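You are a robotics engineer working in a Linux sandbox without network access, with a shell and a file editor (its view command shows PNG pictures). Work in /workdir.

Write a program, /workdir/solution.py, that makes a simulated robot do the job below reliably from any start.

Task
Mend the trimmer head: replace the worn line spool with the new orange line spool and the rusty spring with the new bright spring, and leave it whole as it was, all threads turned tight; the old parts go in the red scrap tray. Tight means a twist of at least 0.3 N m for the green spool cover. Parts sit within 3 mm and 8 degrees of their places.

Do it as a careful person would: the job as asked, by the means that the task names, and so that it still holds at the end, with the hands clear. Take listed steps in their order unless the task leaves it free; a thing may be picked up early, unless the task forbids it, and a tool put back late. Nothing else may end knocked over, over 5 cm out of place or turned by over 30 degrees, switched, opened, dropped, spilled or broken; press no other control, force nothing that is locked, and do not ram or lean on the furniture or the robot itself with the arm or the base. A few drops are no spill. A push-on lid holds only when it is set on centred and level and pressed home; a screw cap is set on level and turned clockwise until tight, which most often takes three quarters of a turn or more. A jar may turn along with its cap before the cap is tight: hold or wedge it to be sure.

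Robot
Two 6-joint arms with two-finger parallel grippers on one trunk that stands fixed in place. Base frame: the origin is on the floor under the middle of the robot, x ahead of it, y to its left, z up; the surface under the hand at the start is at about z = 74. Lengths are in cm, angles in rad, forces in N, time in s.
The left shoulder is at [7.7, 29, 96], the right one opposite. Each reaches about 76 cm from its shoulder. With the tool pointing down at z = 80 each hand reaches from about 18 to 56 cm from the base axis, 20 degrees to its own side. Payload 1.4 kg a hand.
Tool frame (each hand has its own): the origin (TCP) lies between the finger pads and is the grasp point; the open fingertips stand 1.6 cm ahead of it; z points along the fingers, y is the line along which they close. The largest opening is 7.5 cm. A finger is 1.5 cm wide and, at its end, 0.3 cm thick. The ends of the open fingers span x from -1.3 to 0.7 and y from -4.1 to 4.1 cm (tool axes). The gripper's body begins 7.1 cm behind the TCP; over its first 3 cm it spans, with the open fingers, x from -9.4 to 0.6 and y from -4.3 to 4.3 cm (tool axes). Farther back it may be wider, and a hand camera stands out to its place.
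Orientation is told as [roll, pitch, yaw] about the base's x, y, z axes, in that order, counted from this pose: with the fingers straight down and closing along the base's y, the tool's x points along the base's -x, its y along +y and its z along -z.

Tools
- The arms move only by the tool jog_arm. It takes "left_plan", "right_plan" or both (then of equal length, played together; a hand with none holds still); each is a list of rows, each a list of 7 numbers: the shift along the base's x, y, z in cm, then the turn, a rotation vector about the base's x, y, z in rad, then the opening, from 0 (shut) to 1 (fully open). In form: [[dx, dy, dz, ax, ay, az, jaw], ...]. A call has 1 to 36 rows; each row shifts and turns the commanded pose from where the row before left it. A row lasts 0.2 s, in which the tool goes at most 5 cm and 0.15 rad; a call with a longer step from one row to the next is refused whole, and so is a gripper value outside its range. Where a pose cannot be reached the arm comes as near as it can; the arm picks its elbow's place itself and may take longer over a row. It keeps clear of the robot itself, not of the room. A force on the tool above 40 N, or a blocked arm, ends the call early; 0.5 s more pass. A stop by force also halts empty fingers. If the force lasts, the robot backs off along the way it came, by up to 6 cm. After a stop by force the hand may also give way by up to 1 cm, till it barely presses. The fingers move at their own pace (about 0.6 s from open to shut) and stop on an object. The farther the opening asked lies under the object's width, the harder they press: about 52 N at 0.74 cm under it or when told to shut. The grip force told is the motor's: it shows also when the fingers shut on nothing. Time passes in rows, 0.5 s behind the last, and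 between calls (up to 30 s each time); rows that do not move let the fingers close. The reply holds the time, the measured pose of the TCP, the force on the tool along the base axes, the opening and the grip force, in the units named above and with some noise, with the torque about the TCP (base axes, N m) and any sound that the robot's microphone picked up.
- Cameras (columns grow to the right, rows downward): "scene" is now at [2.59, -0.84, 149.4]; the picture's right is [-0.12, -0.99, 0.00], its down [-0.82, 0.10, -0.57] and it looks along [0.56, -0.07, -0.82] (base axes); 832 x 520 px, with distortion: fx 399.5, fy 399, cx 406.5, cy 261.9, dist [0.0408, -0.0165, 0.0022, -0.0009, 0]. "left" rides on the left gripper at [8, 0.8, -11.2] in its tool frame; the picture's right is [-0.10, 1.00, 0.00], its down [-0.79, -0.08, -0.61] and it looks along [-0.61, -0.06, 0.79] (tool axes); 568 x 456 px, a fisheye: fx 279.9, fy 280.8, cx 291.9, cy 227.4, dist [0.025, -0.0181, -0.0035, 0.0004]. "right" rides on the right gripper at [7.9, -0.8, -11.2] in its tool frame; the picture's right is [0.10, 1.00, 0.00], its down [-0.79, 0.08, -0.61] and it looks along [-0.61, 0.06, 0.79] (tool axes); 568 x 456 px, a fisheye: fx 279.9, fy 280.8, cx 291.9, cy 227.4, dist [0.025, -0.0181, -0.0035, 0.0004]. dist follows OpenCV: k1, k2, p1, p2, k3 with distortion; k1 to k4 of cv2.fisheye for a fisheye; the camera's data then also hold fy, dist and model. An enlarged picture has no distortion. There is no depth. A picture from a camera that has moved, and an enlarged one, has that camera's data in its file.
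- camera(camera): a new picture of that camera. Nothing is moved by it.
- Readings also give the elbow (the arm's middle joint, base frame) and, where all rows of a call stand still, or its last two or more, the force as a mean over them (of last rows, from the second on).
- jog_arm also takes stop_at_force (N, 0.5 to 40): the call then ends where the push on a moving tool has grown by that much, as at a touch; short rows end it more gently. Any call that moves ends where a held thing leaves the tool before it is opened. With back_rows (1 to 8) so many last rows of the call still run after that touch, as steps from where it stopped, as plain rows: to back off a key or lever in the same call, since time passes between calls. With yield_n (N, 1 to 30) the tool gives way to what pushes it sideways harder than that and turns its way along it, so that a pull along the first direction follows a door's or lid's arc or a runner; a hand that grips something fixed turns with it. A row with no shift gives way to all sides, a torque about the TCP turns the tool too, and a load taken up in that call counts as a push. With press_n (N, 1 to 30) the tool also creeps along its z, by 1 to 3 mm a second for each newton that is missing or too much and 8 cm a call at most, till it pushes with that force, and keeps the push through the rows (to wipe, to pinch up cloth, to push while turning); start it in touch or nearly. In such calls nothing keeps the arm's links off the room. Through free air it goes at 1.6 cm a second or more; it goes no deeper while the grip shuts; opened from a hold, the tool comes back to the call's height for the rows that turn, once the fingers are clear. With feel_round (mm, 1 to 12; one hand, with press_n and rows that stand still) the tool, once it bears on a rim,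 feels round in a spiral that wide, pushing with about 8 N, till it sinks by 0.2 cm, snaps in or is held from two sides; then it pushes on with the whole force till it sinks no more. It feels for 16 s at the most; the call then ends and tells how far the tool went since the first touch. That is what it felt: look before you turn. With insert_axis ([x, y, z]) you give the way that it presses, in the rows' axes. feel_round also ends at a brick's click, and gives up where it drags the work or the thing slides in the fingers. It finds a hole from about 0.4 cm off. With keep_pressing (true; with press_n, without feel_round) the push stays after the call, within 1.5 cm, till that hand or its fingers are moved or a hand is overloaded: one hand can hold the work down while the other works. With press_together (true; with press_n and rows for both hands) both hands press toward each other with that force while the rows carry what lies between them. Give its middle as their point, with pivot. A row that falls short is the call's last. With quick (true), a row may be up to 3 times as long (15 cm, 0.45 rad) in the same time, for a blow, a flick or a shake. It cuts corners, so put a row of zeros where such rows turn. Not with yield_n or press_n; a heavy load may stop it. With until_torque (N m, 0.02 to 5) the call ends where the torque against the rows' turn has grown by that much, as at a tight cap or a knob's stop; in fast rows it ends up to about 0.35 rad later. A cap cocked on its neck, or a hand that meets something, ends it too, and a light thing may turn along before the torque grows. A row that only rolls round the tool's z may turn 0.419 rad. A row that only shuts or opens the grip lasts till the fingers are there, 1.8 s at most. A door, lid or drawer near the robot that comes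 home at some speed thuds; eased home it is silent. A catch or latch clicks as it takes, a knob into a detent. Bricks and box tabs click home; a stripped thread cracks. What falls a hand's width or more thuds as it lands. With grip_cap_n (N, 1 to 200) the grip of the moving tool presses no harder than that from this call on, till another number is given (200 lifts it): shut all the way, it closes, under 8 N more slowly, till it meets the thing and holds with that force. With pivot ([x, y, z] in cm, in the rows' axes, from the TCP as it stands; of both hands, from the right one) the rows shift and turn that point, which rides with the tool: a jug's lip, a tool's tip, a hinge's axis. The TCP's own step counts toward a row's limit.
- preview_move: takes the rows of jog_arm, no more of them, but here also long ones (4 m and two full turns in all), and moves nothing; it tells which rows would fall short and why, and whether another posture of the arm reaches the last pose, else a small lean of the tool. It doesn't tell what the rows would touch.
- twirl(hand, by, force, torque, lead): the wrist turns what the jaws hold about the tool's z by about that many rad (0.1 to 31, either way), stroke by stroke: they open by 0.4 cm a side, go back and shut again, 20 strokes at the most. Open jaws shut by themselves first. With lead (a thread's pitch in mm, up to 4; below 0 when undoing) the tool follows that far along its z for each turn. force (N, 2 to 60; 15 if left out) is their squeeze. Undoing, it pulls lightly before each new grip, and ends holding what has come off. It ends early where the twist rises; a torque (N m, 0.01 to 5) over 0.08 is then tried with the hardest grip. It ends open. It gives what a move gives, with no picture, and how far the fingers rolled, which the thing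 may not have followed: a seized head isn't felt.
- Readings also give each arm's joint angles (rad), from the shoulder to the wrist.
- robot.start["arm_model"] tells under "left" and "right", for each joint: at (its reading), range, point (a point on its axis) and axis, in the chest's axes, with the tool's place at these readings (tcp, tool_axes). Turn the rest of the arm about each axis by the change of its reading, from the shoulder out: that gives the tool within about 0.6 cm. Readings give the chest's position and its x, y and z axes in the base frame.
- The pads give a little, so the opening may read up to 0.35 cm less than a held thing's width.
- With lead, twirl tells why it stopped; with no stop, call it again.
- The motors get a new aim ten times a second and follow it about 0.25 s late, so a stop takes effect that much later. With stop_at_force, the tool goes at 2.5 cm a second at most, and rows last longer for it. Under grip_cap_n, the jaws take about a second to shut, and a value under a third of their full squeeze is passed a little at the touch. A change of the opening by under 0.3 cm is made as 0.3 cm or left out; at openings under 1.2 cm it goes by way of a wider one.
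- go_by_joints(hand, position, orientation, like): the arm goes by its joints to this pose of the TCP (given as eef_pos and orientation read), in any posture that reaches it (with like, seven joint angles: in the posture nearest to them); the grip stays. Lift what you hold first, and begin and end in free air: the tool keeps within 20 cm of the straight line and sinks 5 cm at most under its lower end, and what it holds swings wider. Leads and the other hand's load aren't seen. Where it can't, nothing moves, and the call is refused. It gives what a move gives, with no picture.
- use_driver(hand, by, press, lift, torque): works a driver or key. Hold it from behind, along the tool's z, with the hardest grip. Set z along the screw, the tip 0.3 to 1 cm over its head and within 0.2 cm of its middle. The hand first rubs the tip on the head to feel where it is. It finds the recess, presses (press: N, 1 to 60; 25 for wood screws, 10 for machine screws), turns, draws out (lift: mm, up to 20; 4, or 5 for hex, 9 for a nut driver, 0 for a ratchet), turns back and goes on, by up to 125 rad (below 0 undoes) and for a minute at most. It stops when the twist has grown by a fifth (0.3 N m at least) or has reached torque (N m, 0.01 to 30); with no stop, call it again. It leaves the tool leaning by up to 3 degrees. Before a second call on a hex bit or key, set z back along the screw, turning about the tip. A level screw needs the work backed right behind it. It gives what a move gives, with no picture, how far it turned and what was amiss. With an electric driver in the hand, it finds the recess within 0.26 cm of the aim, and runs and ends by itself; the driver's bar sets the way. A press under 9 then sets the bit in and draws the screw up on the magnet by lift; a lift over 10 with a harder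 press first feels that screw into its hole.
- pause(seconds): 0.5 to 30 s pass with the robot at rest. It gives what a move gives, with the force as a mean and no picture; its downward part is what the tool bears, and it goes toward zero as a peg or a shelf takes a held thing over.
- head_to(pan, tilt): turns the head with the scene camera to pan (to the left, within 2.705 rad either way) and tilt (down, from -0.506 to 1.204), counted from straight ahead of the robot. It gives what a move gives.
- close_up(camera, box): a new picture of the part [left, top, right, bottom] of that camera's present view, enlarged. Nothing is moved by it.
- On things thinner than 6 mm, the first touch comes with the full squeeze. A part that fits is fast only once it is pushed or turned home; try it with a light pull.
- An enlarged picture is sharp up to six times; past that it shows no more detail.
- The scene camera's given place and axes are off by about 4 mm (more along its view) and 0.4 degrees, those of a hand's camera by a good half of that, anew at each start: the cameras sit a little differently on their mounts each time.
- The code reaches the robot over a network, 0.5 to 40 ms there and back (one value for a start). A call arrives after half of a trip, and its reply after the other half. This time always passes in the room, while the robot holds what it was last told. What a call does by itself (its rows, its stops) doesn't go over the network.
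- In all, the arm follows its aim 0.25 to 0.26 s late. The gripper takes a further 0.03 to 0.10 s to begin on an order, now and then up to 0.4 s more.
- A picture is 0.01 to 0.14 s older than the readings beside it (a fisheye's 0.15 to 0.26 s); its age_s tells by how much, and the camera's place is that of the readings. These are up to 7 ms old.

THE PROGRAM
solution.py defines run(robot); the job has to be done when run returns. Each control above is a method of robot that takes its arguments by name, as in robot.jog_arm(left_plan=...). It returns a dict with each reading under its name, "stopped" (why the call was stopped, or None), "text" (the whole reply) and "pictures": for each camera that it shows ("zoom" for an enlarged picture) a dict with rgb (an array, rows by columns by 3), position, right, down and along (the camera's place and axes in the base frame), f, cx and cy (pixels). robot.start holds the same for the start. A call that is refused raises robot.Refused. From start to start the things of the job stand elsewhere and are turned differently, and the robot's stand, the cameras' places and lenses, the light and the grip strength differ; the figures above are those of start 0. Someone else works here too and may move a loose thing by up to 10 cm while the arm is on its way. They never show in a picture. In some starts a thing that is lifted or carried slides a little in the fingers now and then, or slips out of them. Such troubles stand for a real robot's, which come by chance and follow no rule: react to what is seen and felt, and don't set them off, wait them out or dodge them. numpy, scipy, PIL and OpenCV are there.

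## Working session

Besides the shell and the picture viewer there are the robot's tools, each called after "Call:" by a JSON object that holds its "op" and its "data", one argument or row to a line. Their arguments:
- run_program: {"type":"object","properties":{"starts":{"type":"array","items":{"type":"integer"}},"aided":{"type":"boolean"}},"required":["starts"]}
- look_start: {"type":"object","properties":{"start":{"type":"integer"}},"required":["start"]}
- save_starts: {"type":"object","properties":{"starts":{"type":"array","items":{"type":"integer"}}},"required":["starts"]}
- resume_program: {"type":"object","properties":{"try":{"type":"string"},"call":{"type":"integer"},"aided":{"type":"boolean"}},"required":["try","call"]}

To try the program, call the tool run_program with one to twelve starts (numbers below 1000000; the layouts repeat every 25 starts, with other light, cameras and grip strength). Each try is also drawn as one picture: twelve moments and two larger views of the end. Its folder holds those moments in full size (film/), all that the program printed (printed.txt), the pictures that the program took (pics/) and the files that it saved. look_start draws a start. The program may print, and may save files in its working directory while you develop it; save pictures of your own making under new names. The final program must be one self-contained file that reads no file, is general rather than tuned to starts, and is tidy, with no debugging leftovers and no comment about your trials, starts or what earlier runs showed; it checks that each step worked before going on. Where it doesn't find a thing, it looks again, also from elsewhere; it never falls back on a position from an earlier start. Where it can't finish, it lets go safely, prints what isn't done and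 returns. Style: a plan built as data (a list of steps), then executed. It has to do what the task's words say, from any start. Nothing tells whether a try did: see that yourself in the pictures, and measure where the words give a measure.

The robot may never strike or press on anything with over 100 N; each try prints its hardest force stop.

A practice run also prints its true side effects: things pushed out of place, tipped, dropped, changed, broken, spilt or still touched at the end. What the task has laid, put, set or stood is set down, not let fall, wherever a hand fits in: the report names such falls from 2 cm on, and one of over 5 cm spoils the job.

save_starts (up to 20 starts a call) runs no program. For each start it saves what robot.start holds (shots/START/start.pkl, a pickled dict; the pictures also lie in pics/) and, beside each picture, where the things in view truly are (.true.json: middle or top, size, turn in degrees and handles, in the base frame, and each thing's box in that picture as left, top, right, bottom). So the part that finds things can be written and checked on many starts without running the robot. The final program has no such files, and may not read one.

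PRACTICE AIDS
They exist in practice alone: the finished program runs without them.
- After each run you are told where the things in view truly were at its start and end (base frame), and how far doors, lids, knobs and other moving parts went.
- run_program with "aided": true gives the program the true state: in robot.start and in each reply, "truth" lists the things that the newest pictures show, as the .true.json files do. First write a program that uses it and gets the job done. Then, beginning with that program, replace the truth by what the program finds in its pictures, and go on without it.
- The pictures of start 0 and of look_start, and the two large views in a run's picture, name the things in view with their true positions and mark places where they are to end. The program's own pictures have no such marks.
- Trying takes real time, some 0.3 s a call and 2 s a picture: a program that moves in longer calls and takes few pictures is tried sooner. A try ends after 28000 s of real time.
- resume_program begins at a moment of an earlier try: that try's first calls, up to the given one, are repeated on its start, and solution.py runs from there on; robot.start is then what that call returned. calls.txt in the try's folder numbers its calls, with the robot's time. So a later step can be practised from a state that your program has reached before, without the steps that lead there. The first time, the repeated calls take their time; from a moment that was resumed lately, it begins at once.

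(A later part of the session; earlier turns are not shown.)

```bash
cd /workdir/dev && cat s2.py
```

```text
# ---------------------------------------------------------------- cameras and colours

class View:
    """A picture with its camera's model; frame carries the camera's given pose into the frame worked in."""

    def __init__(self, picture, frame):
        axes = np.column_stack([picture['right'], picture['down'], picture['along']])
        self.pose = frame @ Pose(picture['position'], rotation(rotation_vector(axes)))
        self.rgb = np.asarray(picture['rgb'], np.float32)
        self.size = np.array(self.rgb.shape[1::-1])
        self.focal = np.array([picture['f'], picture.get('fy', picture['f'])])
        self.middle = np.array([picture['cx'], picture['cy']])
        self.fisheye = picture.get('model') == 'fisheye'
        self.dist = picture.get('dist', np.zeros(5))

    def project(self, points):
        x, y, z = np.moveaxis(self.pose.local(points), -1, 0)
        k = self.dist
        if self.fisheye:
            r = np.hypot(x, y) + 1e-9
            t = np.minimum(np.arctan2(r, z), 1.5)
            s = t * (1 + k[0] * t**2 + k[1] * t**4 + k[2] * t**6 + k[3] * t**8) / r
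            u, v = x * s, y * s
        else:
            a, b = x / np.maximum(z, 0.1), y / np.maximum(z, 0.1)
            r = np.minimum(a * a + b * b, 2.5)
            s = 1 + k[0] * r + k[1] * r**2 + k[4] * r**3
            u = a * s + 2 * k[2] * a * b + k[3] * (r + 2 * a * a)
            v = b * s + 2 * k[3] * a * b + k[2] * (r + 2 * b * b)
        return np.stack([u, v], axis=-1) * self.focal + self.middle

    def sample(self, points, image=None):
        """What the picture shows at a grid of points; zero outside of it."""
        pixels = self.project(points).astype(np.float32)
        return cv2.remap(self.rgb if image is None else image, pixels, None, cv2.INTER_LINEAR)

    def at_level(self, point, z):
        """The point at height z on the same line of sight."""
        ray = point - self.pose.p
        return self.pose.p + ray * (z - self.pose.p[2]) / ray[2]

    def scale(self, point):
        """Pixels to the centimetre at the point."""
        return self.focal[0] / np.linalg.norm(point - self.pose.p)


class Camera:
    """The scene camera, or the one that rides on the given arm."""

    def __init__(self, robot, name, arm=None):
        self.robot, self.name, self.arm = robot, name, arm
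        self.lens = None

    def carrier(self):
        """The pose of what carries the camera, at rest: as read and as corrected."""
        if self.arm is None:
            return Pose(), Pose()
        self.arm.rest()
        return self.arm.read, self.arm.pose

    def picture(self):
        read, pose = self.carrier()
        picture = self.robot.camera(camera=self.name)['pictures'][self.name]
        self.lens = View(picture, read.inverse())
        return View(picture, pose @ read.inverse())

    def close_up(self, point, radius):
        if self.lens is None:
            self.picture()
        read, pose = self.carrier()
        point = pose.local(point)
        half = self.lens.focal[0] * np.arctan2(radius, np.linalg.norm(point - self.lens.pose.p))
        box = np.clip(self.lens.project(point) + [[-half], [half]], 0, self.lens.size).astype(int)
        if np.min(box[1] - box[0]) < half:
            raise OutOfView(f'the place is out of view of the {self.name} camera')
        picture = self.robot.close_up(camera=self.name, box=box.ravel().tolist())['pictures']['zoom']
        return View(picture, pose @ read.inverse())


def blurred(image, by):
    return cv2.GaussianBlur(image, (0, 0), by)


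def ramp(x, none, full):
    return np.clip((x - none) / (full - none), 0, 1)


def tint(rgb):
    """The log ratios red to green and green to blue, which shade leaves alone."""
    red, green, blue = np.moveaxis(np.log(rgb + 6.0), -1, 0)
    return red - green, green - blue


def is_mat(rgb):
    rg, gb = tint(rgb)
    return ramp(rg, -0.08, -0.2) * ramp(gb, 0.35, 0.2)


def is_wood(rgb):
    rg, gb = tint(rgb)
    return ramp(rg, 0.0, 0.08) * ramp(rg, 0.55, 0.4) * ramp(gb, 0.05, 0.12) * ramp(gb, 0.9, 0.7)


def is_green(rgb):
    rg, gb = tint(rgb)
    return ramp(rg, 0.02, -0.08) * ramp(gb, 0.35, 0.6)


def is_orange(rgb):
    rg, gb = tint(rgb)
    return ramp(rg + gb, 0.75, 1.0) * ramp(rg, 0.02, 0.12) * ramp(gb - 0.35 * rg, 0.0, 0.15)


def is_red(rgb):
    rg, gb = tint(rgb)
    return ramp(rg, 0.4, 0.6) * ramp(gb - 0.35 * rg, 0.1, -0.02)


def is_grey(rgb):
    rg, gb = tint(rgb)
    return ramp(rg, -0.16, -0.08) * ramp(rg + gb, 0.45, 0.3) * ramp(rgb.mean(axis=-1), 25, 45)


def is_rusty(wire):
    """Judges the colours along a wire as a whole, since much of it may be hidden or in shade."""
    rg, gb = tint(wire)
    return np.mean(ramp(rg, 0.2, 0.35) * ramp(gb, 0.2, 0.35)) > 0.2


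def is_bright(wire):
    return not is_rusty(wire)


# ---------------------------------------------------------------- shapes and how they are fitted

def edge_offsets(view, pixels, normals, reach, border):
    """How far along each normal an edge lies whose two colours suit border, and how clear it is."""
    gap = 4
    steps = np.arange(-reach - gap, reach + gap + 1)
    grid = pixels[:, None] + normals[:, None] * steps[:, None]
    beside = (normals[:, ::-1] * [1, -1])[:, None]
    strips = np.mean([cv2.remap(view.rgb, (grid + k * beside).astype(np.float32), None, cv2.INTER_LINEAR)
                      for k in range(-2, 3)], axis=0)
    slope = np.linalg.norm(gaussian_filter1d(strips, 1.0, axis=1, order=1), axis=2)[:, gap:-gap]
    strips = gaussian_filter1d(strips, 1.0, axis=1)
    seen = np.all((grid > 2) & (grid < view.size - 3), axis=2)
    fits = border(strips[:, :-2 * gap], strips[:, 2 * gap:]) * seen[:, :-2 * gap] * seen[:, 2 * gap:]
    peak = np.zeros(slope.shape, bool)
    peak[:, 1:-1] = (slope[:, 1:-1] >= slope[:, :-2]) & (slope[:, 1:-1] > slope[:, 2:])
    rows = np.arange(len(pixels))
    best = np.clip((peak * fits * np.sqrt(slope)).argmax(axis=1), 1, 2 * reach - 1)
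    before, at, after = (slope[rows, best + k] for k in (-1, 0, 1))
    fraction = np.clip(0.5 * (before - after) / np.minimum(before - 2 * at + after, -1e-6), -0.5, 0.5)
    return best - reach + fraction, peak[rows, best] * ramp(fits[rows, best], 0.2, 0.6) * ramp(at, 1.5, 5)


def edge_field(rgb):
    """Each pixel's edge direction as a doubled angle, with a length that saturates with the contrast."""
    soft = blurred(np.sqrt(rgb), 0.8)
    gx, gy = cv2.Sobel(soft, -1, 1, 0) / 8, cv2.Sobel(soft, -1, 0, 1) / 8
    xx, yy, xy = (gx * gx).sum(axis=2), (gy * gy).sum(axis=2), (gx * gy).sum(axis=2)
    size = np.sqrt(xx + yy) + 1e-6
    return np.dstack([xx - yy, 2 * xy]) / (size * (size + 0.4))[..., None]


def along_edges(field, pixels, normals):
    """How well the edges at each row of pixels run square to the normals."""
    found, (nx, ny) = cv2.remap(field, pixels.astype(np.float32), None, cv2.INTER_LINEAR), np.moveaxis(normals, -1, 0)
    return np.mean(found[..., 0] * (nx * nx - ny * ny) + found[..., 1] * 2 * nx * ny, axis=1)


class Solid:
    """A shape that is fitted by its outline. The match is the share of the outline that is seen."""

    LEAST_MATCH = 0.25      # enough where the thing is expected
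    FAIR_MATCH = 0.46       # enough anywhere
    GOOD_MATCH = 0.65       # no other pose need be tried
    RAY = 0.08 * np.sinh(np.linspace(-5.5, 5.5, 121))
    fallen = ()             # the axes with which it may come to lie

    def outline(self, eye):
        """The points where the sight from eye grazes the shape, and the outward directions there."""
        points, tangents = self.edges(eye)
        sight = unit(points - eye)
        across = unit(np.cross(sight, tangents))
        rays = points[:, None] + sight[:, None] * self.RAY[:, None]
        one, other = (self.holds(rays + k * across[:, None]).any(axis=1) for k in (0.015, -0.015))
        return points[one != other], np.where(one[:, None], -across, across)[one != other]

    def credence(self, view, pose):
        """How far a fitted pose is to be believed against others that match as well."""
        return 1.0

    def fit(self, view, colour, guess, slack, tilt):
        """The pose, within about slack and tilt of the guess, that best explains the picture; and its match."""
        pose = guess
        prior = 1 / np.square([slack, slack, slack, tilt, tilt, max(tilt, 0.08)])
        widest = np.clip(self.SEARCH * slack * view.scale(guess.p), 20, 220)
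        for reach in np.r_[widest, widest, np.geomspace(widest, 4, 8)].round().astype(int):
            points, outward = self.outline(pose.local(view.pose.p))
            pixels = view.project(pose.place(points))
            normals = unit(view.project(pose.place(points + 0.01 * outward)) - pixels)
            offset, clear = edge_offsets(view, pixels, normals, reach, partial(self.border, colour))
            edge = pixels + normals * offset[:, None]
            for scatter in (reach, reach / 3, reach / 6):
                placed = pose.place(points)
                pixels = view.project(placed)
                miss = np.sum((edge - pixels) * normals, axis=1)
                by_shift = 100 * np.column_stack([np.sum((view.project(placed + 0.01 * e) - pixels) * normals, axis=1)
                                                  for e in np.eye(3)])
                slopes = np.hstack([by_shift, np.cross(placed - pose.p, by_shift)])
                weighted = slopes.T * clear / ((1 + (miss / scatter) ** 2) * min(3 * scatter, 20)) ** 2
                step = np.linalg.solve(weighted @ slopes + np.diag(prior),
                                       weighted @ miss - prior * np.concatenate(guess.way_to(pose)))
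                pose = Pose(pose.p + step[:3], rotation(step[3:]) @ pose.R)
            if np.linalg.norm(pose.p - guess.p) > 5 * slack:
                return guess, 0.0
        return pose, np.mean((clear > 0.3) & (np.abs(miss - slopes @ step) < 2))


class Lathe(Solid):
    """A solid of revolution. The profile lists radius and height from the foot up; rims, those that mark its ends."""

    SEARCH, STRAY = 2, 1.3

    def __init__(self, *profile, rims=(), fallen=()):
        self.rims, self.fallen = rims, fallen
        self.r, self.z = np.array(profile, float).T
        self.z += 1e-6 * np.arange(len(profile))
        self.radius, self.height = self.r.max(), self.z[-1]
        self.skin = np.vstack([r * circle(12) + z * UP for r, z in zip([0.5 * self.r[0], *self.r], [0, *self.z])])

    @staticmethod
    def border(colour, inner, outer):
        darker = ramp((outer.sum(axis=-1) + 20) / (inner.sum(axis=-1) + 20), 0.6, 0.45)
        return colour(inner) * np.maximum(1 - colour(outer), darker * is_grey(inner))

    def holds(self, points, margin=0.0):
        x, y, z = np.moveaxis(points, -1, 0)
        within = np.hypot(x, y) < np.interp(z - margin, self.z, self.r) + margin
        return within & (z > self.z[0] - margin) & (z < self.height + margin)

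    def credence(self, view, pose):
        """The outline is much the same from both ends, so the rim that marks the nearer one has to show."""
        facing = unit(pose.local(view.pose.p) - self.height / 2 * UP)[2]
        if abs(facing) < 0.4:
            return 1.0
        r, z = self.rims[int(facing > 0)]
        pixels, step = view.project(pose.place(r * circle(60) + z * UP)), 0.04 * view.scale(pose.p)
        normals = unit(np.gradient(pixels, axis=0))[:, ::-1] * [1, -1]
        shifts = step * np.array(list(product(range(-12, 13), repeat=2)))
        field = blurred(edge_field(view.rgb), step / 2)
        return ramp(along_edges(field, pixels + shifts[:, None], normals).max(), 0.08, 0.3)

    def edges(self, eye):
        points, tangents = [], []
        for r, z in zip(self.r, self.z):
            ring = circle(int(120 * r / self.radius))
            points.append(r * ring + z * UP)
            tangents.append(np.cross(UP, ring))
        for r0, z0, r1, z1 in zip(self.r, self.z, self.r[1:], self.z[1:]):
            cosine = (r0 + (r1 - r0) * (eye[2] - z0) / (z1 - z0)) / (np.hypot(*eye[:2]) + 1e-9)
            count = max(1, int(19 * np.hypot(r1 - r0, z1 - z0) / self.radius))
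            for side in (-1, 1) if abs(cosine) < 1 else ():
                out = radial(np.arctan2(eye[1], eye[0]) + side * np.arccos(cosine))
                along = (r1 - r0) * out + (z1 - z0) * UP
                points.append(r0 * out + z0 * UP + along * (np.arange(count)[:, None] + 0.5) / count)
                tangents.append(np.tile(along, (count, 1)))
        return np.vstack(points), np.vstack(tangents)


class Block(Solid):
    """A box that stands on the mat, longest along its y."""

    SEARCH, FAIR_MATCH = 5, 0.35

    def __init__(self, depth, length, height, floor=0.0):
        self.low, self.high = np.array([-depth / 2, -length / 2, floor]), np.array([depth / 2, length / 2, height])
        self.radius, self.height = np.hypot(depth, length) / 2, height
        self.footprint = np.array([depth, length])

    @staticmethod
    def border(colour, inner, outer):
        return colour(inner) * is_mat(outer)

    def holds(self, points, margin=0.0):
        return np.maximum(self.low - points, points - self.high).max(axis=-1) < margin

    def edges(self, eye):
        points, tangents = [], []
        for k, one, other in product(range(3), (self.low, self.high), (self.low, self.high)):
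            along = np.arange(self.low[k] + 0.3, self.high[k] - 0.29, 0.25)
            points.append(np.roll(np.column_stack([along, 0 * along + other[k - 2], 0 * along + one[k - 1]]), k, 1))
            tangents.append(np.tile(np.eye(3)[k], (len(along), 1)))
        return np.vstack(points), np.vstack(tangents)


class Coil(Lathe):
    """A right-handed spring with closed ends. The match is how well the picture's edges run along its wire."""

    LEAST_MATCH, FAIR_MATCH, GOOD_MATCH, STRAY = 0.2, 0.24, 0.33, 0.8
    STAGES = (  # blur, poses kept, variations of each, rounds, stride along the wire
        (0.08, 200, 6, 4, 4), (0.035, 160, 9, 8, 4), (0.022, 40, 18, 10, 2), (0.014, 8, 36, 10, 1), (0.008, 2, 60, 14, 1))

    def __init__(self, radius, height, wire, pitch, turns):
        super().__init__((radius, 0), (radius, height), fallen=tilted(90)[:6] + tilted(50))
        turn = np.linspace(-turns / 2, turns / 2, 30 * turns)
        end = height / 2 - 1.25 * wire
        self.line = (radius - wire) * radial(2 * np.pi * turn) + np.clip(pitch * turn, -end, end)[:, None] * UP
        self.tangent = unit(np.gradient(self.line, axis=0))
        self.wire, self.pitch = wire, pitch

    def apparent_size(self, view, centres, turns):
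        rays = centres - view.pose.p
        end_on = np.abs(np.sum(unit(rays) * turns[..., 2], axis=-1))
        area = np.pi * self.radius**2 * end_on + 2 * self.radius * self.height * np.sqrt(1 - end_on**2)
        return np.sqrt(area) / np.linalg.norm(rays, axis=-1)

    def matches(self, view, field, centres, turns, stride):
        to_camera = (view.pose.R.T @ turns).transpose(0, 2, 1)
        points = self.line[::stride] @ to_camera + view.pose.local(centres)[:, None]
        tangents = self.tangent[::stride] @ to_camera
        flat = points[..., :2] / points[..., 2:]
        normals = unit((tangents[..., :2] - flat * tangents[..., 2:])[..., ::-1] * [1, -1])
        sides = [(flat + k * normals / points[..., 2:]) * view.focal + view.middle for k in (-self.wire, self.wire)]
        return np.mean([along_edges(field, pixels, normals) for pixels in sides], axis=0)

    def credence(self, view, pose):
        """Any ring looks like a spring that leans straight toward the camera."""
        return float(pose.tilt < 10 * DEG or abs(pose.R[:, 2] @ unit(pose.p - view.pose.p)) < 0.93)

    def fit(self, view, colour, guess, slack, tilt):
        """A search from coarse to fine that keeps the best of many trial poses. It needs an enlarged picture."""
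        noise = np.random.default_rng(0).normal
        centre = guess.place(self.height / 2 * UP)
        sight, field = unit(centre - view.pose.p), edge_field(view.rgb)

        def varied(centres, turns, count, across, along, tip, spin, screw):
            centres, turns = np.repeat(centres, count, 0), np.repeat(turns, count, 0)
            n = len(centres)
            shift = noise(size=(n, 3)) * across
            shift += (noise(size=n) * along - shift @ sight)[:, None] * sight
            screwed = noise(size=(n, 1)) * screw * (np.arange(n)[:, None] % 3 == 0)
            spun = noise(size=(n, 1)) * spin + 2 * np.pi * screwed
            return (centres + shift + screwed * self.pitch * turns[:, :, 2],
                    turns @ rotation(noise(size=(n, 3)) * [tip, tip, 0]) @ rotation(spun * UP))

        def rated(centres, turns, soft, stride):
            sunk = (centres - centre) @ sight / slack
            tipped = np.linalg.norm(turns[:, :, 2] - guess.R[:, 2], axis=1) / tilt
            size = self.apparent_size(view, centres, turns) / self.apparent_size(view, centre, guess.R)
            return size * self.matches(view, soft, centres, turns, stride) - 0.004 * sunk**2 - 0.01 * tipped**2

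        centres, turns = varied(centre[None], guess.R[None], 5000, slack, slack / 2, tilt / 2, 10, 0)
        for blur, keep, count, rounds, stride in self.STAGES:
            soft = blurred(field, max(0.5, blur * view.scale(centre)))
            score = rated(centres, turns, soft, stride)
            best = np.argsort(-score)[:keep]
            centres, turns, score = centres[best], turns[best], score[best]
            for size in (blur + 0.005) * np.geomspace(1, 0.4, rounds):
                new_centres, new_turns = varied(centres, turns, count, 0.6 * size, 5 * size, 0.4 * size, 5 * size, 0.8)
                new_score = rated(new_centres, new_turns, soft, stride)
                top = new_score.reshape(keep, count).argmax(axis=1) + np.arange(keep) * count
                better = new_score[top] > score
                top = top[better]
                centres[better], turns[better], score[better] = new_centres[top], new_turns[top], new_score[top]
        middle = Pose(centres[score.argmax()], turns[score.argmax()])
        coloured = colour(view.sample(middle.place(self.line)[None]))
        return middle @ Pose(-self.height / 2 * UP), score.max() * coloured


# ---------------------------------------------------------------- the things of the job

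TABLE_HEIGHT = 74.0             # roughly; it is measured on the board
COVER_HOME = 4.6                # height of the cover's foot over the table when it is screwed down
PINCH, TIP_PINCH = 0.6, 1.05    # how far ahead of the TCP the fingers pinch: as a rule, and close to the ground


@dataclass(frozen=True, eq=False)
class Thing:
    name: str
    shape: Solid
    colour: Callable

    def middle(self, pose):
        return pose.place(self.shape.height / 2 * UP)

    def around(self, middle, axes):
        return Pose(middle, axes) @ Pose(-self.shape.height / 2 * UP)

    def fit(self, view, guess, slack=0.8, tilt=0.07):
        """Its pose near the guess, or None where the picture does not show it there."""
        pose, match = self.shape.fit(view, self.colour, guess, slack, tilt)
        return pose if match >= self.shape.LEAST_MATCH else None


@dataclass(frozen=True, eq=False)
class Part(Thing):
    grip_height: float      # of the point over the foot that the fingers pinch
    grip_width: float
    opening: float          # of the fingers round it
    squeeze: float          # N
    entry: float            # height of the foot over the table where the part meets the head
    seat: float             # and where it rests in it
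    steady: int             # the tilt in degrees from which it still settles on its foot

    def grip(self, lean, pinch=PINCH):
        """By its sides, with the fingers leaning by so many degrees from its axis."""
        tool = Pose(self.grip_height * UP, tool_axes(0, lean * DEG)) @ Pose(-pinch * UP)
        return Grip(self, tool, self.grip_width, self.opening)

    def usual_grips(self):
        return [self.grip(lean) for lean in range(20, 46, 3)]

    def awkward_grips(self):
        """For a part that is far off, hemmed in or has fallen over."""
        leans = sorted([*range(-90, 20, 10), *range(20, 65, 3), 70, 80, 90], key=lambda lean: abs(lean - 20))
        if self.shape is not SPRING:
            return [self.grip(lean) for lean in leans]
        middle, length = Pose(self.middle(Pose())), self.shape.height
        by_ends = [middle @ Pose(R=rotation([side * np.pi / 2, 0, 0])) @ Pose([aside, 0, -TIP_PINCH])
                   for aside in (0, -0.35, 0.35) for side in (-1, 1)]
        return [self.grip(lean, TIP_PINCH) for lean in leans] + [Grip(self, tool, length, 4.6) for tool in by_ends]

    def alike(self, pose):
        """The poses that come to the same: a lying spring may be stood on either end."""
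        if self.shape is SPRING and pose.tilt > 45 * DEG:
            return [pose, pose @ Pose(self.shape.height * UP, UPSIDE_DOWN)]
        return [pose]

    def resting(self, point, axes):
        """Its pose when it rests over the point with these axes."""
        turned = Pose(R=axes)
        return Pose(point - self.middle(turned) * [1, 1, 0] - turned.place(self.shape.skin)[:, 2].min() * UP, axes)


@dataclass(frozen=True)
class Grip:
    part: Part
    tool: Pose              # in the part's frame
    width: float
    opening: float

    def narrowed(self):
        return replace(self, opening=self.width + 1)


SPOOL = Lathe((3.5, 0), (3.5, 0.29), (3.4, 0.29), (3.4, 2.05), (3.5, 2.05), (3.5, 2.34),
              (1.69, 2.34), (1.69, 5.31), (1.365, 5.78),
              rims=[(1.13, 0), (1.365, 5.78)], fallen=tilted(0, 20, 45, 90, 122))
SPRING = Coil(radius=0.947, height=2.8, wire=0.08, pitch=0.472, turns=7)
CAP = Lathe((4.4, 0), (4.4, 1.38), (4.32, 1.6), (2.5, 1.6), (2.5, 3.2),
            rims=[(1.8, 1.3), (2.5, 3.2)], fallen=tilted(0, 25, 55, 160, 180))
HOUSING, CUP, POST = Lathe((4.1, 1.8), (4.1, 5.85)), Lathe((3.7, 3.2), (3.7, 20)), Lathe((0.7, 3.2), (0.7, 5.0))
TRAY_HOLLOW = Block(14.4, 19.4, 20, floor=0.4)

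BOARD = Thing('board of the head', Block(11, 16, 1.8), is_wood)
TRAY = Thing('scrap tray', Block(15, 20, 3), is_red)
COVER = Part('spool cover', CAP, is_green, 2.75, 5.0, 7.5, 40, 7.9, 5.2, 50)
OLD_SPOOL = Part('worn spool', SPOOL, is_grey, 4.45, 3.3, 6.0, 30, 6.0, 3.2, 30)
NEW_SPOOL = Part('orange spool', SPOOL, is_orange, 4.45, 3.3, 6.0, 30, 6.0, 3.2, 30)
OLD_SPRING = Part('rusty spring', SPRING, is_rusty, 1.75, 1.8, 3.6, 30, 5.1, 3.2, 20)
NEW_SPRING = Part('bright spring', SPRING, is_bright, 1.75, 1.8, 3.6, 30, 5.1, 3.2, 20)
PARTS = (COVER, OLD_SPOOL, NEW_SPOOL, OLD_SPRING, NEW_SPRING)
```

```bash
cd /workdir/dev && cat s3.py s4.py
```

```text
# ---------------------------------------------------------------- the arms

class Chain:
    """The kinematics of an arm's six moving joints."""

    MOVING = [0, 1, 3, 4, 5, 6]
    LEAST_ELBOW_BEND = 0.4

    def __init__(self, model, chest):
        self.at = np.array(model['at'])[self.MOVING]
        self.low, self.high = (np.array(model['range'])[self.MOVING] + [0.03, -0.03]).T
        self.low[2] = self.LEAST_ELBOW_BEND
        self.points = np.array(model['point'])[self.MOVING] + chest
        self.axes = unit(np.array(model['axis'])[self.MOVING])
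        self.tool = Pose(np.add(model['tcp'], chest), rotation(rotation_vector(np.transpose(model['tool_axes']))))

    def bearing(self, point):
        x, y, _ = point - self.points[0]
        return np.arctan2(y, x)

    def forward(self, joints):
        """The tool's pose, and how it changes with each joint."""
        link, axes, points = Pose(), [], []
        for axis, point, angle in zip(self.axes, self.points, joints - self.at):
            axes.append(link.R @ axis)
            points.append(link.place(point))
            turn = cv2.Rodrigues(axis * angle)[0]
            link = link @ Pose(point - turn @ point, turn)
        tool = link @ self.tool
        return tool, np.hstack([np.cross(axes, tool.p - points), axes]).T

    def inverse(self, pose, joints=None):
        """The joint angles that come nearest to the pose, and whether they reach it."""
        if joints is None:
            joints = np.array([self.bearing(pose.p) * self.axes[0, 2], 0.9, 1.8, 0.6, np.pi / 2, 0])
        weight = np.array([1, 1, 1, 20, 20, 20])
        for _ in range(30):
            tool, slopes = self.forward(joints)
            miss = np.concatenate(tool.way_to(pose)) * weight
            if np.linalg.norm(miss) < 0.01:
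                return joints, True
            slopes = slopes * weight[:, None]
            urge = slopes.T @ miss
            slopes = slopes * ~((joints <= self.low) & (urge < 0) | (joints >= self.high) & (urge > 0))
            step = np.linalg.solve(slopes.T @ slopes + np.eye(6), slopes.T @ miss)
            if np.abs(step).max() < 1e-4:
                break
            joints = np.clip(joints + step * min(1, 0.4 / np.abs(step).max()), self.low, self.high)
        return joints, np.linalg.norm(miss) < 0.05


class Arm:
    """An arm with soft joints. Each joint is aimed ahead of where it is to be by the lag that its friction causes."""

    FRICTION_LAG = np.array([7, 26, 15, 13, 10, 10]) * 1e-3
    WIDEST = 7.5

    def __init__(self, robot, name):
        self.robot, self.name = robot, name
        self.chain = Chain(robot.start['arm_model'][name], robot.start['chest position'])
        self.camera = Camera(robot, name, self)
        self.note(robot.start)
        self.aim, self.lag, self.jaw = self.joints, self.FRICTION_LAG, 1.0
        self.error = Pose(-0.4 * UP)    # the shift and turn from the tool's pose as read to where it is seen
        self.load = None                # the grip on the part that is carried
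        self.base = self.chain.points[0] * [1, 1, 0]
        aside = np.sign(self.base[1]) * 50 * DEG
        self.parking = Pose(self.base + 22 * radial(aside) + (TABLE_HEIGHT + 26) * UP, tool_axes(aside, 0))

    def note(self, reply):
        self.posture = dict(position=reply[self.name + '_eef_pos'], orientation=reply[self.name + '_orientation'],
                            like=reply[self.name + '_joint angles'])
        axes = Rotation.from_euler('xyz', self.posture['orientation']).as_matrix() @ FINGERS_DOWN
        self.read = Pose(self.posture['position'], axes)
        self.joints = self.chain.inverse(self.read, np.array(self.posture['like'])[Chain.MOVING])[0]
        self.width, self.torque = reply[self.name + '_width'], np.array(reply[self.name + '_torque'])

    def corrected(self, read):
        return Pose(read.p + self.error.p, self.error.R @ read.R)

    @property
    def pose(self):
        return self.corrected(self.read)

    def correct(self, pose):
        """Takes it that the tool truly is at this pose."""
        self.error = Pose(pose.p - self.read.p, pose.R @ self.read.R.T)

    @property
    def strain(self):
        """How far the aim lies from the tool, beyond what friction accounts for."""
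        lead = np.clip(self.aim - self.joints, -self.lag, self.lag)
        return np.linalg.norm(self.chain.forward(self.aim - lead)[0].p - self.read.p)

    def solve(self, pose, near=None):
        return self.chain.inverse(Pose(pose.p - self.error.p, self.error.R.T @ pose.R), near)

    def swing(self, start, end, shares):
        """Poses on the way from start to end on which all joints turn evenly."""
        first, last = self.solve(start)[0], self.solve(end)[0]
        return [self.corrected(self.chain.forward(first + k * (last - first))[0]) for k in shares]

    def can_reach(self, *poses):
        """Whether the arm gets to these poses in turn, with some play in its joints and clear of the robot."""
        spare = np.array([0.05, 0.05, 0.2, 0.05, 0.05, 0.05])
        for pose in poses:
            joints, reached = self.solve(pose)
            if not reached or np.any((joints < self.chain.low + spare) | (joints > self.chain.high - spare)):
                return False
        nearer = Pose(poses[-1].p + 2 * unit(self.base + TABLE_HEIGHT * UP - poses[-1].p), poses[-1].R)
        way = [*self.swing(self.pose, poses[0], np.linspace(0, 1, 6)), *poses[1:], nearer]
        rows = [np.concatenate(a.way_to(b)).tolist() + [self.jaw] for a, b in zip(way, way[1:])]
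        return 'fall short' not in self.robot.preview_move(**{self.name + '_plan': rows})['text']

    def rest(self):
        self.note(self.robot.pause(seconds=0.5))

    def relax(self):
        """Aims the motors at where the arm is, whatever their aim was."""
        with suppress(self.robot.Refused):
            reply = self.robot.go_by_joints(hand=self.name, **self.posture)
            self.aim = self.joints
            self.note(reply)

    def play(self, aims, still_rows=1, **options):
        rows, last = [], self.chain.forward(self.aim)[0]
        for aim in aims:
            pose = self.chain.forward(aim)[0]
            shift, turn = last.way_to(pose)
            count = int(max(np.linalg.norm(shift) / 4.9, np.linalg.norm(turn) / 0.145)) + 1
            rows += [(np.r_[shift, turn] / count).tolist() + [self.jaw]] * count
            last, self.aim = pose, aim
        rows += [[0, 0, 0, 0, 0, 0, self.jaw]] * still_rows
        for k in range(0, len(rows), 36):
            reply = self.robot.jog_arm(**{self.name + '_plan': rows[k:k + 36]}, **options)
            self.note(reply)
            if reply['stopped'] or 'out of reach' in reply['text']:
                self.aim = self.joints
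                raise Trouble(f"the {self.name} arm's move ended early: {reply['stopped'] or 'out of reach'}")

    def follow(self, poses):
        """Moves through the poses; gives the way that each joint last ran, or 0 where it hardly did."""
        joints, lead = self.joints, np.clip(self.aim - self.joints, -self.lag, self.lag)
        aims, run = [], np.zeros(6)
        for pose in poses:
            step = self.solve(pose, joints)[0] - joints
            joints, lead = joints + step, np.clip(lead + 8 * step, -self.lag, self.lag)
            run = np.where(run * step >= 0, run + step, step)
            aims.append(np.clip(joints + lead, self.chain.low, self.chain.high))
        self.play(aims, still_rows=2)
        return np.sign(run) * (np.abs(run) > 0.008)

    def slide(self, pose, pace, path=Pose.line_to):
        """A move, eased at both ends, that may end in touch. The pace is in cm a row."""
        shift, turn = self.pose.way_to(pose)
        count = int(1.3 * max(np.linalg.norm(shift) / pace, np.linalg.norm(turn) / 0.11)) + 2
        phase = np.linspace(0, 2 * np.pi, count + 1)[1:]
        return self.follow(path(self.pose, pose, (phase - 0.6 * np.sin(phase)) / (2 * np.pi)))

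    def go(self, pose, pace=3.0, path=Pose.line_to):
        """A move through free air. What it misses by corrects the reckoning of the lag."""
        heading = self.slide(pose, pace, path)
        if self.strain > 2.4:
            return self.ease_off(pose)
        self.lag = np.clip(self.lag + 0.15 * heading * (self.aim - self.joints - heading * self.lag),
                           0.6 * self.FRICTION_LAG, 1.6 * self.FRICTION_LAG)

    def ease_off(self, pose):
        """Stops pushing toward the pose, which is trouble unless the tool is nearly there."""
        self.play([self.joints])
        if np.linalg.norm(self.pose.p - pose.p) > 0.6:
            raise Trouble(f'something holds the {self.name} hand back')

    def settle(self, pose, within):
        """Nudges the joints until the tool is about that near to the pose. They move in jerks, so it grows lenient."""
        weight = np.array([1, 1, 0.7, 8, 8, 5])
        for allowed in within + 0.015 * np.arange(12):
            shift, turn = self.pose.way_to(pose)
            if np.linalg.norm(shift * [1, 1, 0.5]) < allowed and np.linalg.norm(turn) < 0.025:
                break
            if self.strain > 1.6:
                return self.ease_off(pose)
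            slopes = self.chain.forward(self.joints)[1] * weight[:, None]
            step = np.linalg.solve(slopes.T @ slopes + 20 * np.eye(6), slopes.T @ (np.r_[shift, turn] * weight))
            lead = self.aim - self.joints
            lead = np.clip(lead + 200 * self.FRICTION_LAG * step, np.minimum(lead, -self.lag), np.maximum(lead, self.lag))
            self.play([np.clip(self.joints + 0.8 * step + lead, self.chain.low, self.chain.high)])

    def has(self, grip):
        return self.jaw == 0 and max(grip.width - 0.45, 0.12) < self.width < grip.width + 0.45

    def shut(self, grip):
        self.jaw = 0.0
        self.play([], still_rows=3, grip_cap_n=grip.part.squeeze)
        if not self.has(grip):
            self.rest()
        if not self.has(grip):
            raise Trouble(f'the fingers shut to {self.width} cm, not on the {grip.part.name}')

    def open(self, width):
        gripping = self.jaw == 0
        if gripping:
            self.play([self.joints])    # stop pushing first, or the arm springs forward
        self.jaw, self.load = min(width / self.WIDEST, 1.0), None
        self.play([], still_rows=2)
        if gripping:
            self.relax()


def hand_points(*openings):
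    """Points that mark the room taken by the fingers, the gripper's body and its camera, in the tool's frame."""
    fingers = [(x * min(1, (2.4 - z) / 3), side * (opening / 2 + 0.3 + 0.15 * (1.6 - z)), z)
               for opening, x, side, z in product(openings, (-1.3, -0.3, 0.7), (-1, 1), 2.6 - np.geomspace(1, 9.7, 9))]
    body = product(np.linspace(-9.4, 0.6, 5), np.linspace(-4.5, 4.5, 5), (-7.1, -10))
    camera = product((6, 8, 10), (-2.8, 0, 2.8), (-9, -11.2, -13.5))
    return np.array([*fingers, *body, *camera])


# ---------------------------------------------------------------- what is on the table

CELL = 0.25
PLAN_XY = np.stack(np.meshgrid(np.arange(10, 105, CELL), np.arange(-90, 90, CELL), indexing='ij'), axis=-1)


def disc(width):
    size = 2 * round(width / CELL / 2) + 1
    return cv2.getStructuringElement(cv2.MORPH_ELLIPSE, (size, size))


def wider_than(mask, width):
    return cv2.morphologyEx(mask.astype(np.uint8), cv2.MORPH_OPEN, disc(width))


def patches(mask):
    return cv2.findContours(mask.astype(np.uint8), cv2.RETR_EXTERNAL, cv2.CHAIN_APPROX_SIMPLE)[0]


def filled(outlines):
    return cv2.drawContours(np.zeros(PLAN_XY.shape[:2], np.uint8), outlines, -1, 1, cv2.FILLED) > 0


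def inset(mask):
    """How far each cell lies inside the mask."""
    return CELL * cv2.distanceTransform(mask.astype(np.uint8), cv2.DIST_L2, 5)


def standing_out(score, shape):
    """By how much the score on a patch the size of the shape exceeds that around it."""
    return blurred(score, 0.6 * shape.radius / CELL) - blurred(score, 2 * shape.radius / CELL)


def is_black(view, pose):
    """Tells the empty housing from the worn spool, which has the same tint."""
    return np.median(view.sample(pose.place(0.8 * SPOOL.skin)[None]).max(axis=-1)) < 70


class Bench:
    """Finds the things on the table and keeps track of where they stand."""

    def __init__(self, robot):
        self.robot = robot
        self.camera = Camera(robot, 'scene')
        self.known = {}
        self.table = TABLE_HEIGHT
        self.gaze = None
        self.bare = self.worktop = np.ones(PLAN_XY.shape[:2], bool)
        self.clutter = np.zeros(PLAN_XY.shape[:2])  # the height of what has nothing to do with the job

    @property
    def cells(self):
        return np.dstack([PLAN_XY, np.full(PLAN_XY.shape[:2], self.table)])

    def overview(self, pan=0.0):
        if pan != self.gaze:
            self.robot.head_to(pan=pan, tilt=0.95)
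            self.robot.pause(seconds=0.5)
            self.gaze = pan
        view = self.camera.picture()
        mat = is_mat(blurred(view.sample(self.cells), 1)) > 0.5
        self.bare = cv2.morphologyEx(mat.astype(np.uint8), cv2.MORPH_CLOSE, disc(1.5)) > 0
        return view

    def map_worktop(self):
        mats = [patch for patch in patches(self.bare) if cv2.contourArea(patch) * CELL**2 > 300]
        if not mats:
            raise Trouble('the table is not to be seen')
        self.worktop = inset(filled([cv2.convexHull(np.vstack(mats))])) > 1

    def map_clutter(self, view):
        """Marks the large things on the mat that are not of the job, such as the leaflet, as steep and tall."""
        plan = view.sample(self.cells)
        other = self.worktop & ~self.bare & (is_green(plan) + is_orange(plan) + is_red(plan) < 0.5)
        other &= ~BOARD.shape.holds(self.known[BOARD].local(self.cells), 2.5)
        other = wider_than(filled(patches(wider_than(other, 1))), 3)
        large = filled([patch for patch in patches(other) if cv2.contourArea(patch) * CELL**2 > 100])
        self.worktop, self.clutter = self.worktop & ~large, np.minimum(4 * inset(large), 30)

    def candidates(self, view, thing):
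        """Poses, likeliest first, on whose line of sight the thing may be."""
        if thing.shape is SPRING:
            in_cup = self.known[BOARD].place(2.3 * circle(5) + (CUP.z[0] + 1) * UP)
            in_tray = self.known[TRAY].place(list(product((0, -5, 5), (-2.4, 2.4, -7.2, 7.2), [1.4])))
            return [Pose(p) for p in (*self.busy_spots(view), *in_cup, *in_tray)]
        coloured = thing.colour(blurred(view.sample(self.cells), 1)) * self.worktop
        if thing in PARTS:
            return [Pose(p) for p in self.peaks(standing_out(coloured, thing.shape) * self.worktop)]
        found = []
        for patch in patches(wider_than(coloured > 0.5, 1)):
            corners = PLAN_XY[0, 0] + CELL * cv2.boxPoints(cv2.minAreaRect(patch))[:, ::-1]
            short, long = sorted(np.diff(corners[:3], axis=0), key=np.linalg.norm)
            sizes = np.linalg.norm([short, long], axis=1)
            misfit = np.abs(np.log((sizes + CELL) / thing.shape.footprint)).sum()
            yaw = (np.arctan2(short[1], short[0]) + np.pi / 2) % np.pi - np.pi / 2
            if misfit < 1.5:
                found.append((misfit, Pose([*corners.mean(axis=0), self.table], rotation(yaw * UP))))
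        return [pose for _, pose in sorted(found, key=lambda pair: pair[0])[:3]]

    def busy_spots(self, view):
        """Where edges crowd on a patch the size of a spring."""
        edges = np.linalg.norm(edge_field(view.rgb), axis=2)
        edges = view.sample(self.cells, blurred(edges, 0.7))
        edges = cv2.morphologyEx(cv2.morphologyEx(edges, cv2.MORPH_CLOSE, disc(0.5)), cv2.MORPH_OPEN, disc(1.5))
        on_mat = blurred(is_mat(view.sample(self.cells)), 2 / CELL)
        return self.peaks(standing_out(edges, SPRING) * self.worktop * (0.5 + on_mat**3))

    def peaks(self, score):
        top = (score == cv2.dilate(score, disc(5))) & (score > 0.015)
        return self.cells[top][np.argsort(-score[top])[:8]]

    def support(self, thing, point):
        """The height of what the thing would rest on there."""
        if thing in PARTS and BOARD in self.known:
            from_head = apart(point, self.known[BOARD].p)
            if from_head < CUP.radius:
                return self.table + (thing.seat if thing.shape is SPRING or from_head < 0.8 else HOUSING.height)
            for under, height in ((BOARD, BOARD.shape.height), (TRAY, TRAY_HOLLOW.low[2])):
                if under in self.known and under.shape.holds(self.known[under].local(point) * [1, 1, 0] + UP):
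                    return self.table + height
        return self.table

    def grounded(self, view, thing, point, rise):
        """The point on the same line of sight that is so high over the thing's support."""
        level = self.table + (thing.seat if thing in PARTS else 0)
        for _ in range(2):
            level = self.support(thing, view.at_level(point, level + rise))
        return view.at_level(point, level + rise)

    def inspect(self, camera, thing, guess, enough):
        """Whether a close-up shows the thing near the guess: as guessed with enough of a match, or fallen over."""
        shape, middle = thing.shape, thing.middle(guess)
        view = camera.close_up(middle, shape.radius + 3)
        slack, tilt = (1.0, 0.1) if camera.arm else (0.6, 0.03)
        trials = [(guess.R, slack, tilt, enough, 1.0), (guess.aligned(Pose()).R, 1.2, tilt, enough, 1.0)]
        trials += [(axes, shape.STRAY, 0.3, shape.FAIR_MATCH, 0.8) for axes in shape.fallen]
        best, credit = None, 0.0
        for axes, slack, tilt, needed, odds in trials:
            pose, match = shape.fit(view, thing.colour, thing.around(middle, axes), slack, tilt)
            if match >= needed and not (thing is OLD_SPOOL and is_black(view, pose)):
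                earned = odds * match * shape.credence(view, pose)
                if earned > credit:
                    best, credit = pose, earned
            if credit >= shape.GOOD_MATCH:
                break
        if best:
            self.record(view, thing, best)
        return best is not None

    def search(self, camera, view, thing):
        """Whether the thing is found in the view."""
        for spot in self.candidates(view, thing):
            guess = thing.around(self.grounded(view, thing, spot.p, thing.shape.height / 2), spot.R)
            with suppress(OutOfView):
                if self.inspect(camera, thing, guess, thing.shape.FAIR_MATCH):
                    return True
        return False

    def confirm(self, thing):
        """Whether the thing is where it was last seen or put."""
        if self.gaze != 0:
            self.overview()
        return thing in self.known and self.inspect(self.camera, thing, self.known[thing], thing.shape.LEAST_MATCH)

    def record(self, view, thing, pose):
        """Notes a sighting. Distance is seen poorly, so the thing is put on its support unless it clearly perches."""
        if thing is BOARD:
            self.table = pose.p[2]
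        if thing in PARTS:
            axes = pose.R if pose.tilt > 5 * DEG else np.eye(3)
            rise = thing.middle(thing.resting(np.zeros(3), axes))[2]
        else:
            axes, rise = rotation(rotation_vector(pose.R) * UP), thing.shape.height / 2
        seen = thing.middle(pose)
        middle = self.grounded(view, thing, seen, rise)
        perches = thing.shape in (SPOOL, CAP) and (abs(seen[2] - middle[2]) > 1.2 or pose.tilt > 5 * DEG)
        self.known[thing] = thing.around(seen if perches else middle, axes)

    def is_on_board(self, point):
        return apart(point, self.known[BOARD].p) < 6

    def seat_of(self, part):
        return Pose(self.known[BOARD].p).raised(part.seat)

    def place_of(self, part):
        """'head' or 'mat' where the part stands properly there, 'tray' where it is in the tray, else None."""
        pose = self.known[part]
        if TRAY_HOLLOW.holds(self.known[TRAY].local(part.middle(pose)) + 4 * UP, -0.7 * part.shape.radius):
            return 'tray'
        if pose.tilt < 5 * DEG:
            if np.linalg.norm(pose.p - self.seat_of(part).p) < (0.8 if part is COVER else 0.45):
                return 'head'
            if abs(pose.p[2] - self.table) < 0.5:
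                return 'mat'
        return None

    def blocked(self, points, margin, but=None):
        """Whether any of the points comes within the margin of the table or of something on it."""
        cell = np.clip((points[:, :2] - PLAN_XY[0, 0]) / CELL, 0, np.subtract(self.clutter.shape, 1)).astype(int)
        hit = points[:, 2] < self.table + self.clutter[tuple(cell.T)] + margin
        for thing, pose in self.known.items():
            if thing is not but:
                local = pose.local(points)
                inside = thing.shape.holds(local, margin)
                if thing is TRAY:
                    inside &= ~TRAY_HOLLOW.holds(local, -margin)
                if thing is BOARD:
                    inside |= HOUSING.holds(local, np.maximum(margin, 0.3)) & ~CUP.holds(local, -margin)
                    inside |= POST.holds(local, margin)
                hit |= inside
        return hit.any()

    def way_out(self, grip, pose):
        """The direction in which the part and the fingers on it pass clear of the head."""
        if grip.part is COVER:
            return pose.R[:, 2] * np.sign(pose.R[2, 2])
        inward, closing = (self.known[BOARD].p - grip.part.middle(pose)) * [1, 1, 0], (pose @ grip.tool).R[:, 1]
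        return UP + 0.2 * (inward - inward @ closing * closing) * (np.linalg.norm(inward) < CUP.radius)

    def room(self, points, part):
        """The gap that the part would leave to the nearest other part, at each of the points."""
        gaps = [apart(points, other.middle(self.known[other])) - other.shape.radius
                for other in PARTS if other is not part and other in self.known]
        return np.min(gaps, axis=0) - part.shape.radius

    def spots(self, part, place):
        """Where the part can stand in that place, best first."""
        if place == 'head':
            return [self.seat_of(part)]
        if place == 'tray':
            local = np.array(list(product(range(-5, 6), range(-8, 9), [TRAY_HOLLOW.low[2]])))
            points = self.known[TRAY].place(local)
            to_wall = np.min(TRAY_HOLLOW.high[:2] - np.abs(local[:, :2]), axis=1) - part.shape.radius
            room = np.minimum(to_wall, self.room(points, part))
            cost = apart(points, self.known[BOARD].p) - 20 * np.minimum(room, 6 - part.shape.radius)
            usable = room > 0.8
        else:
            points, head = self.cells[::12, ::12].reshape(-1, 3), self.known[BOARD].p
            room = np.minimum(inset(self.bare)[::12, ::12].ravel() - part.shape.radius, self.room(points, part))
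            handy = head - 14 * unit(head * [1, 1, 0])
            cost = apart(points, handy) + 0.3 * apart(points, self.known[part].p) - 2 * np.minimum(room, 6)
            usable = room > 3
        return [Pose(p) for p in points[usable][np.argsort(cost[usable])[:25]]]
```

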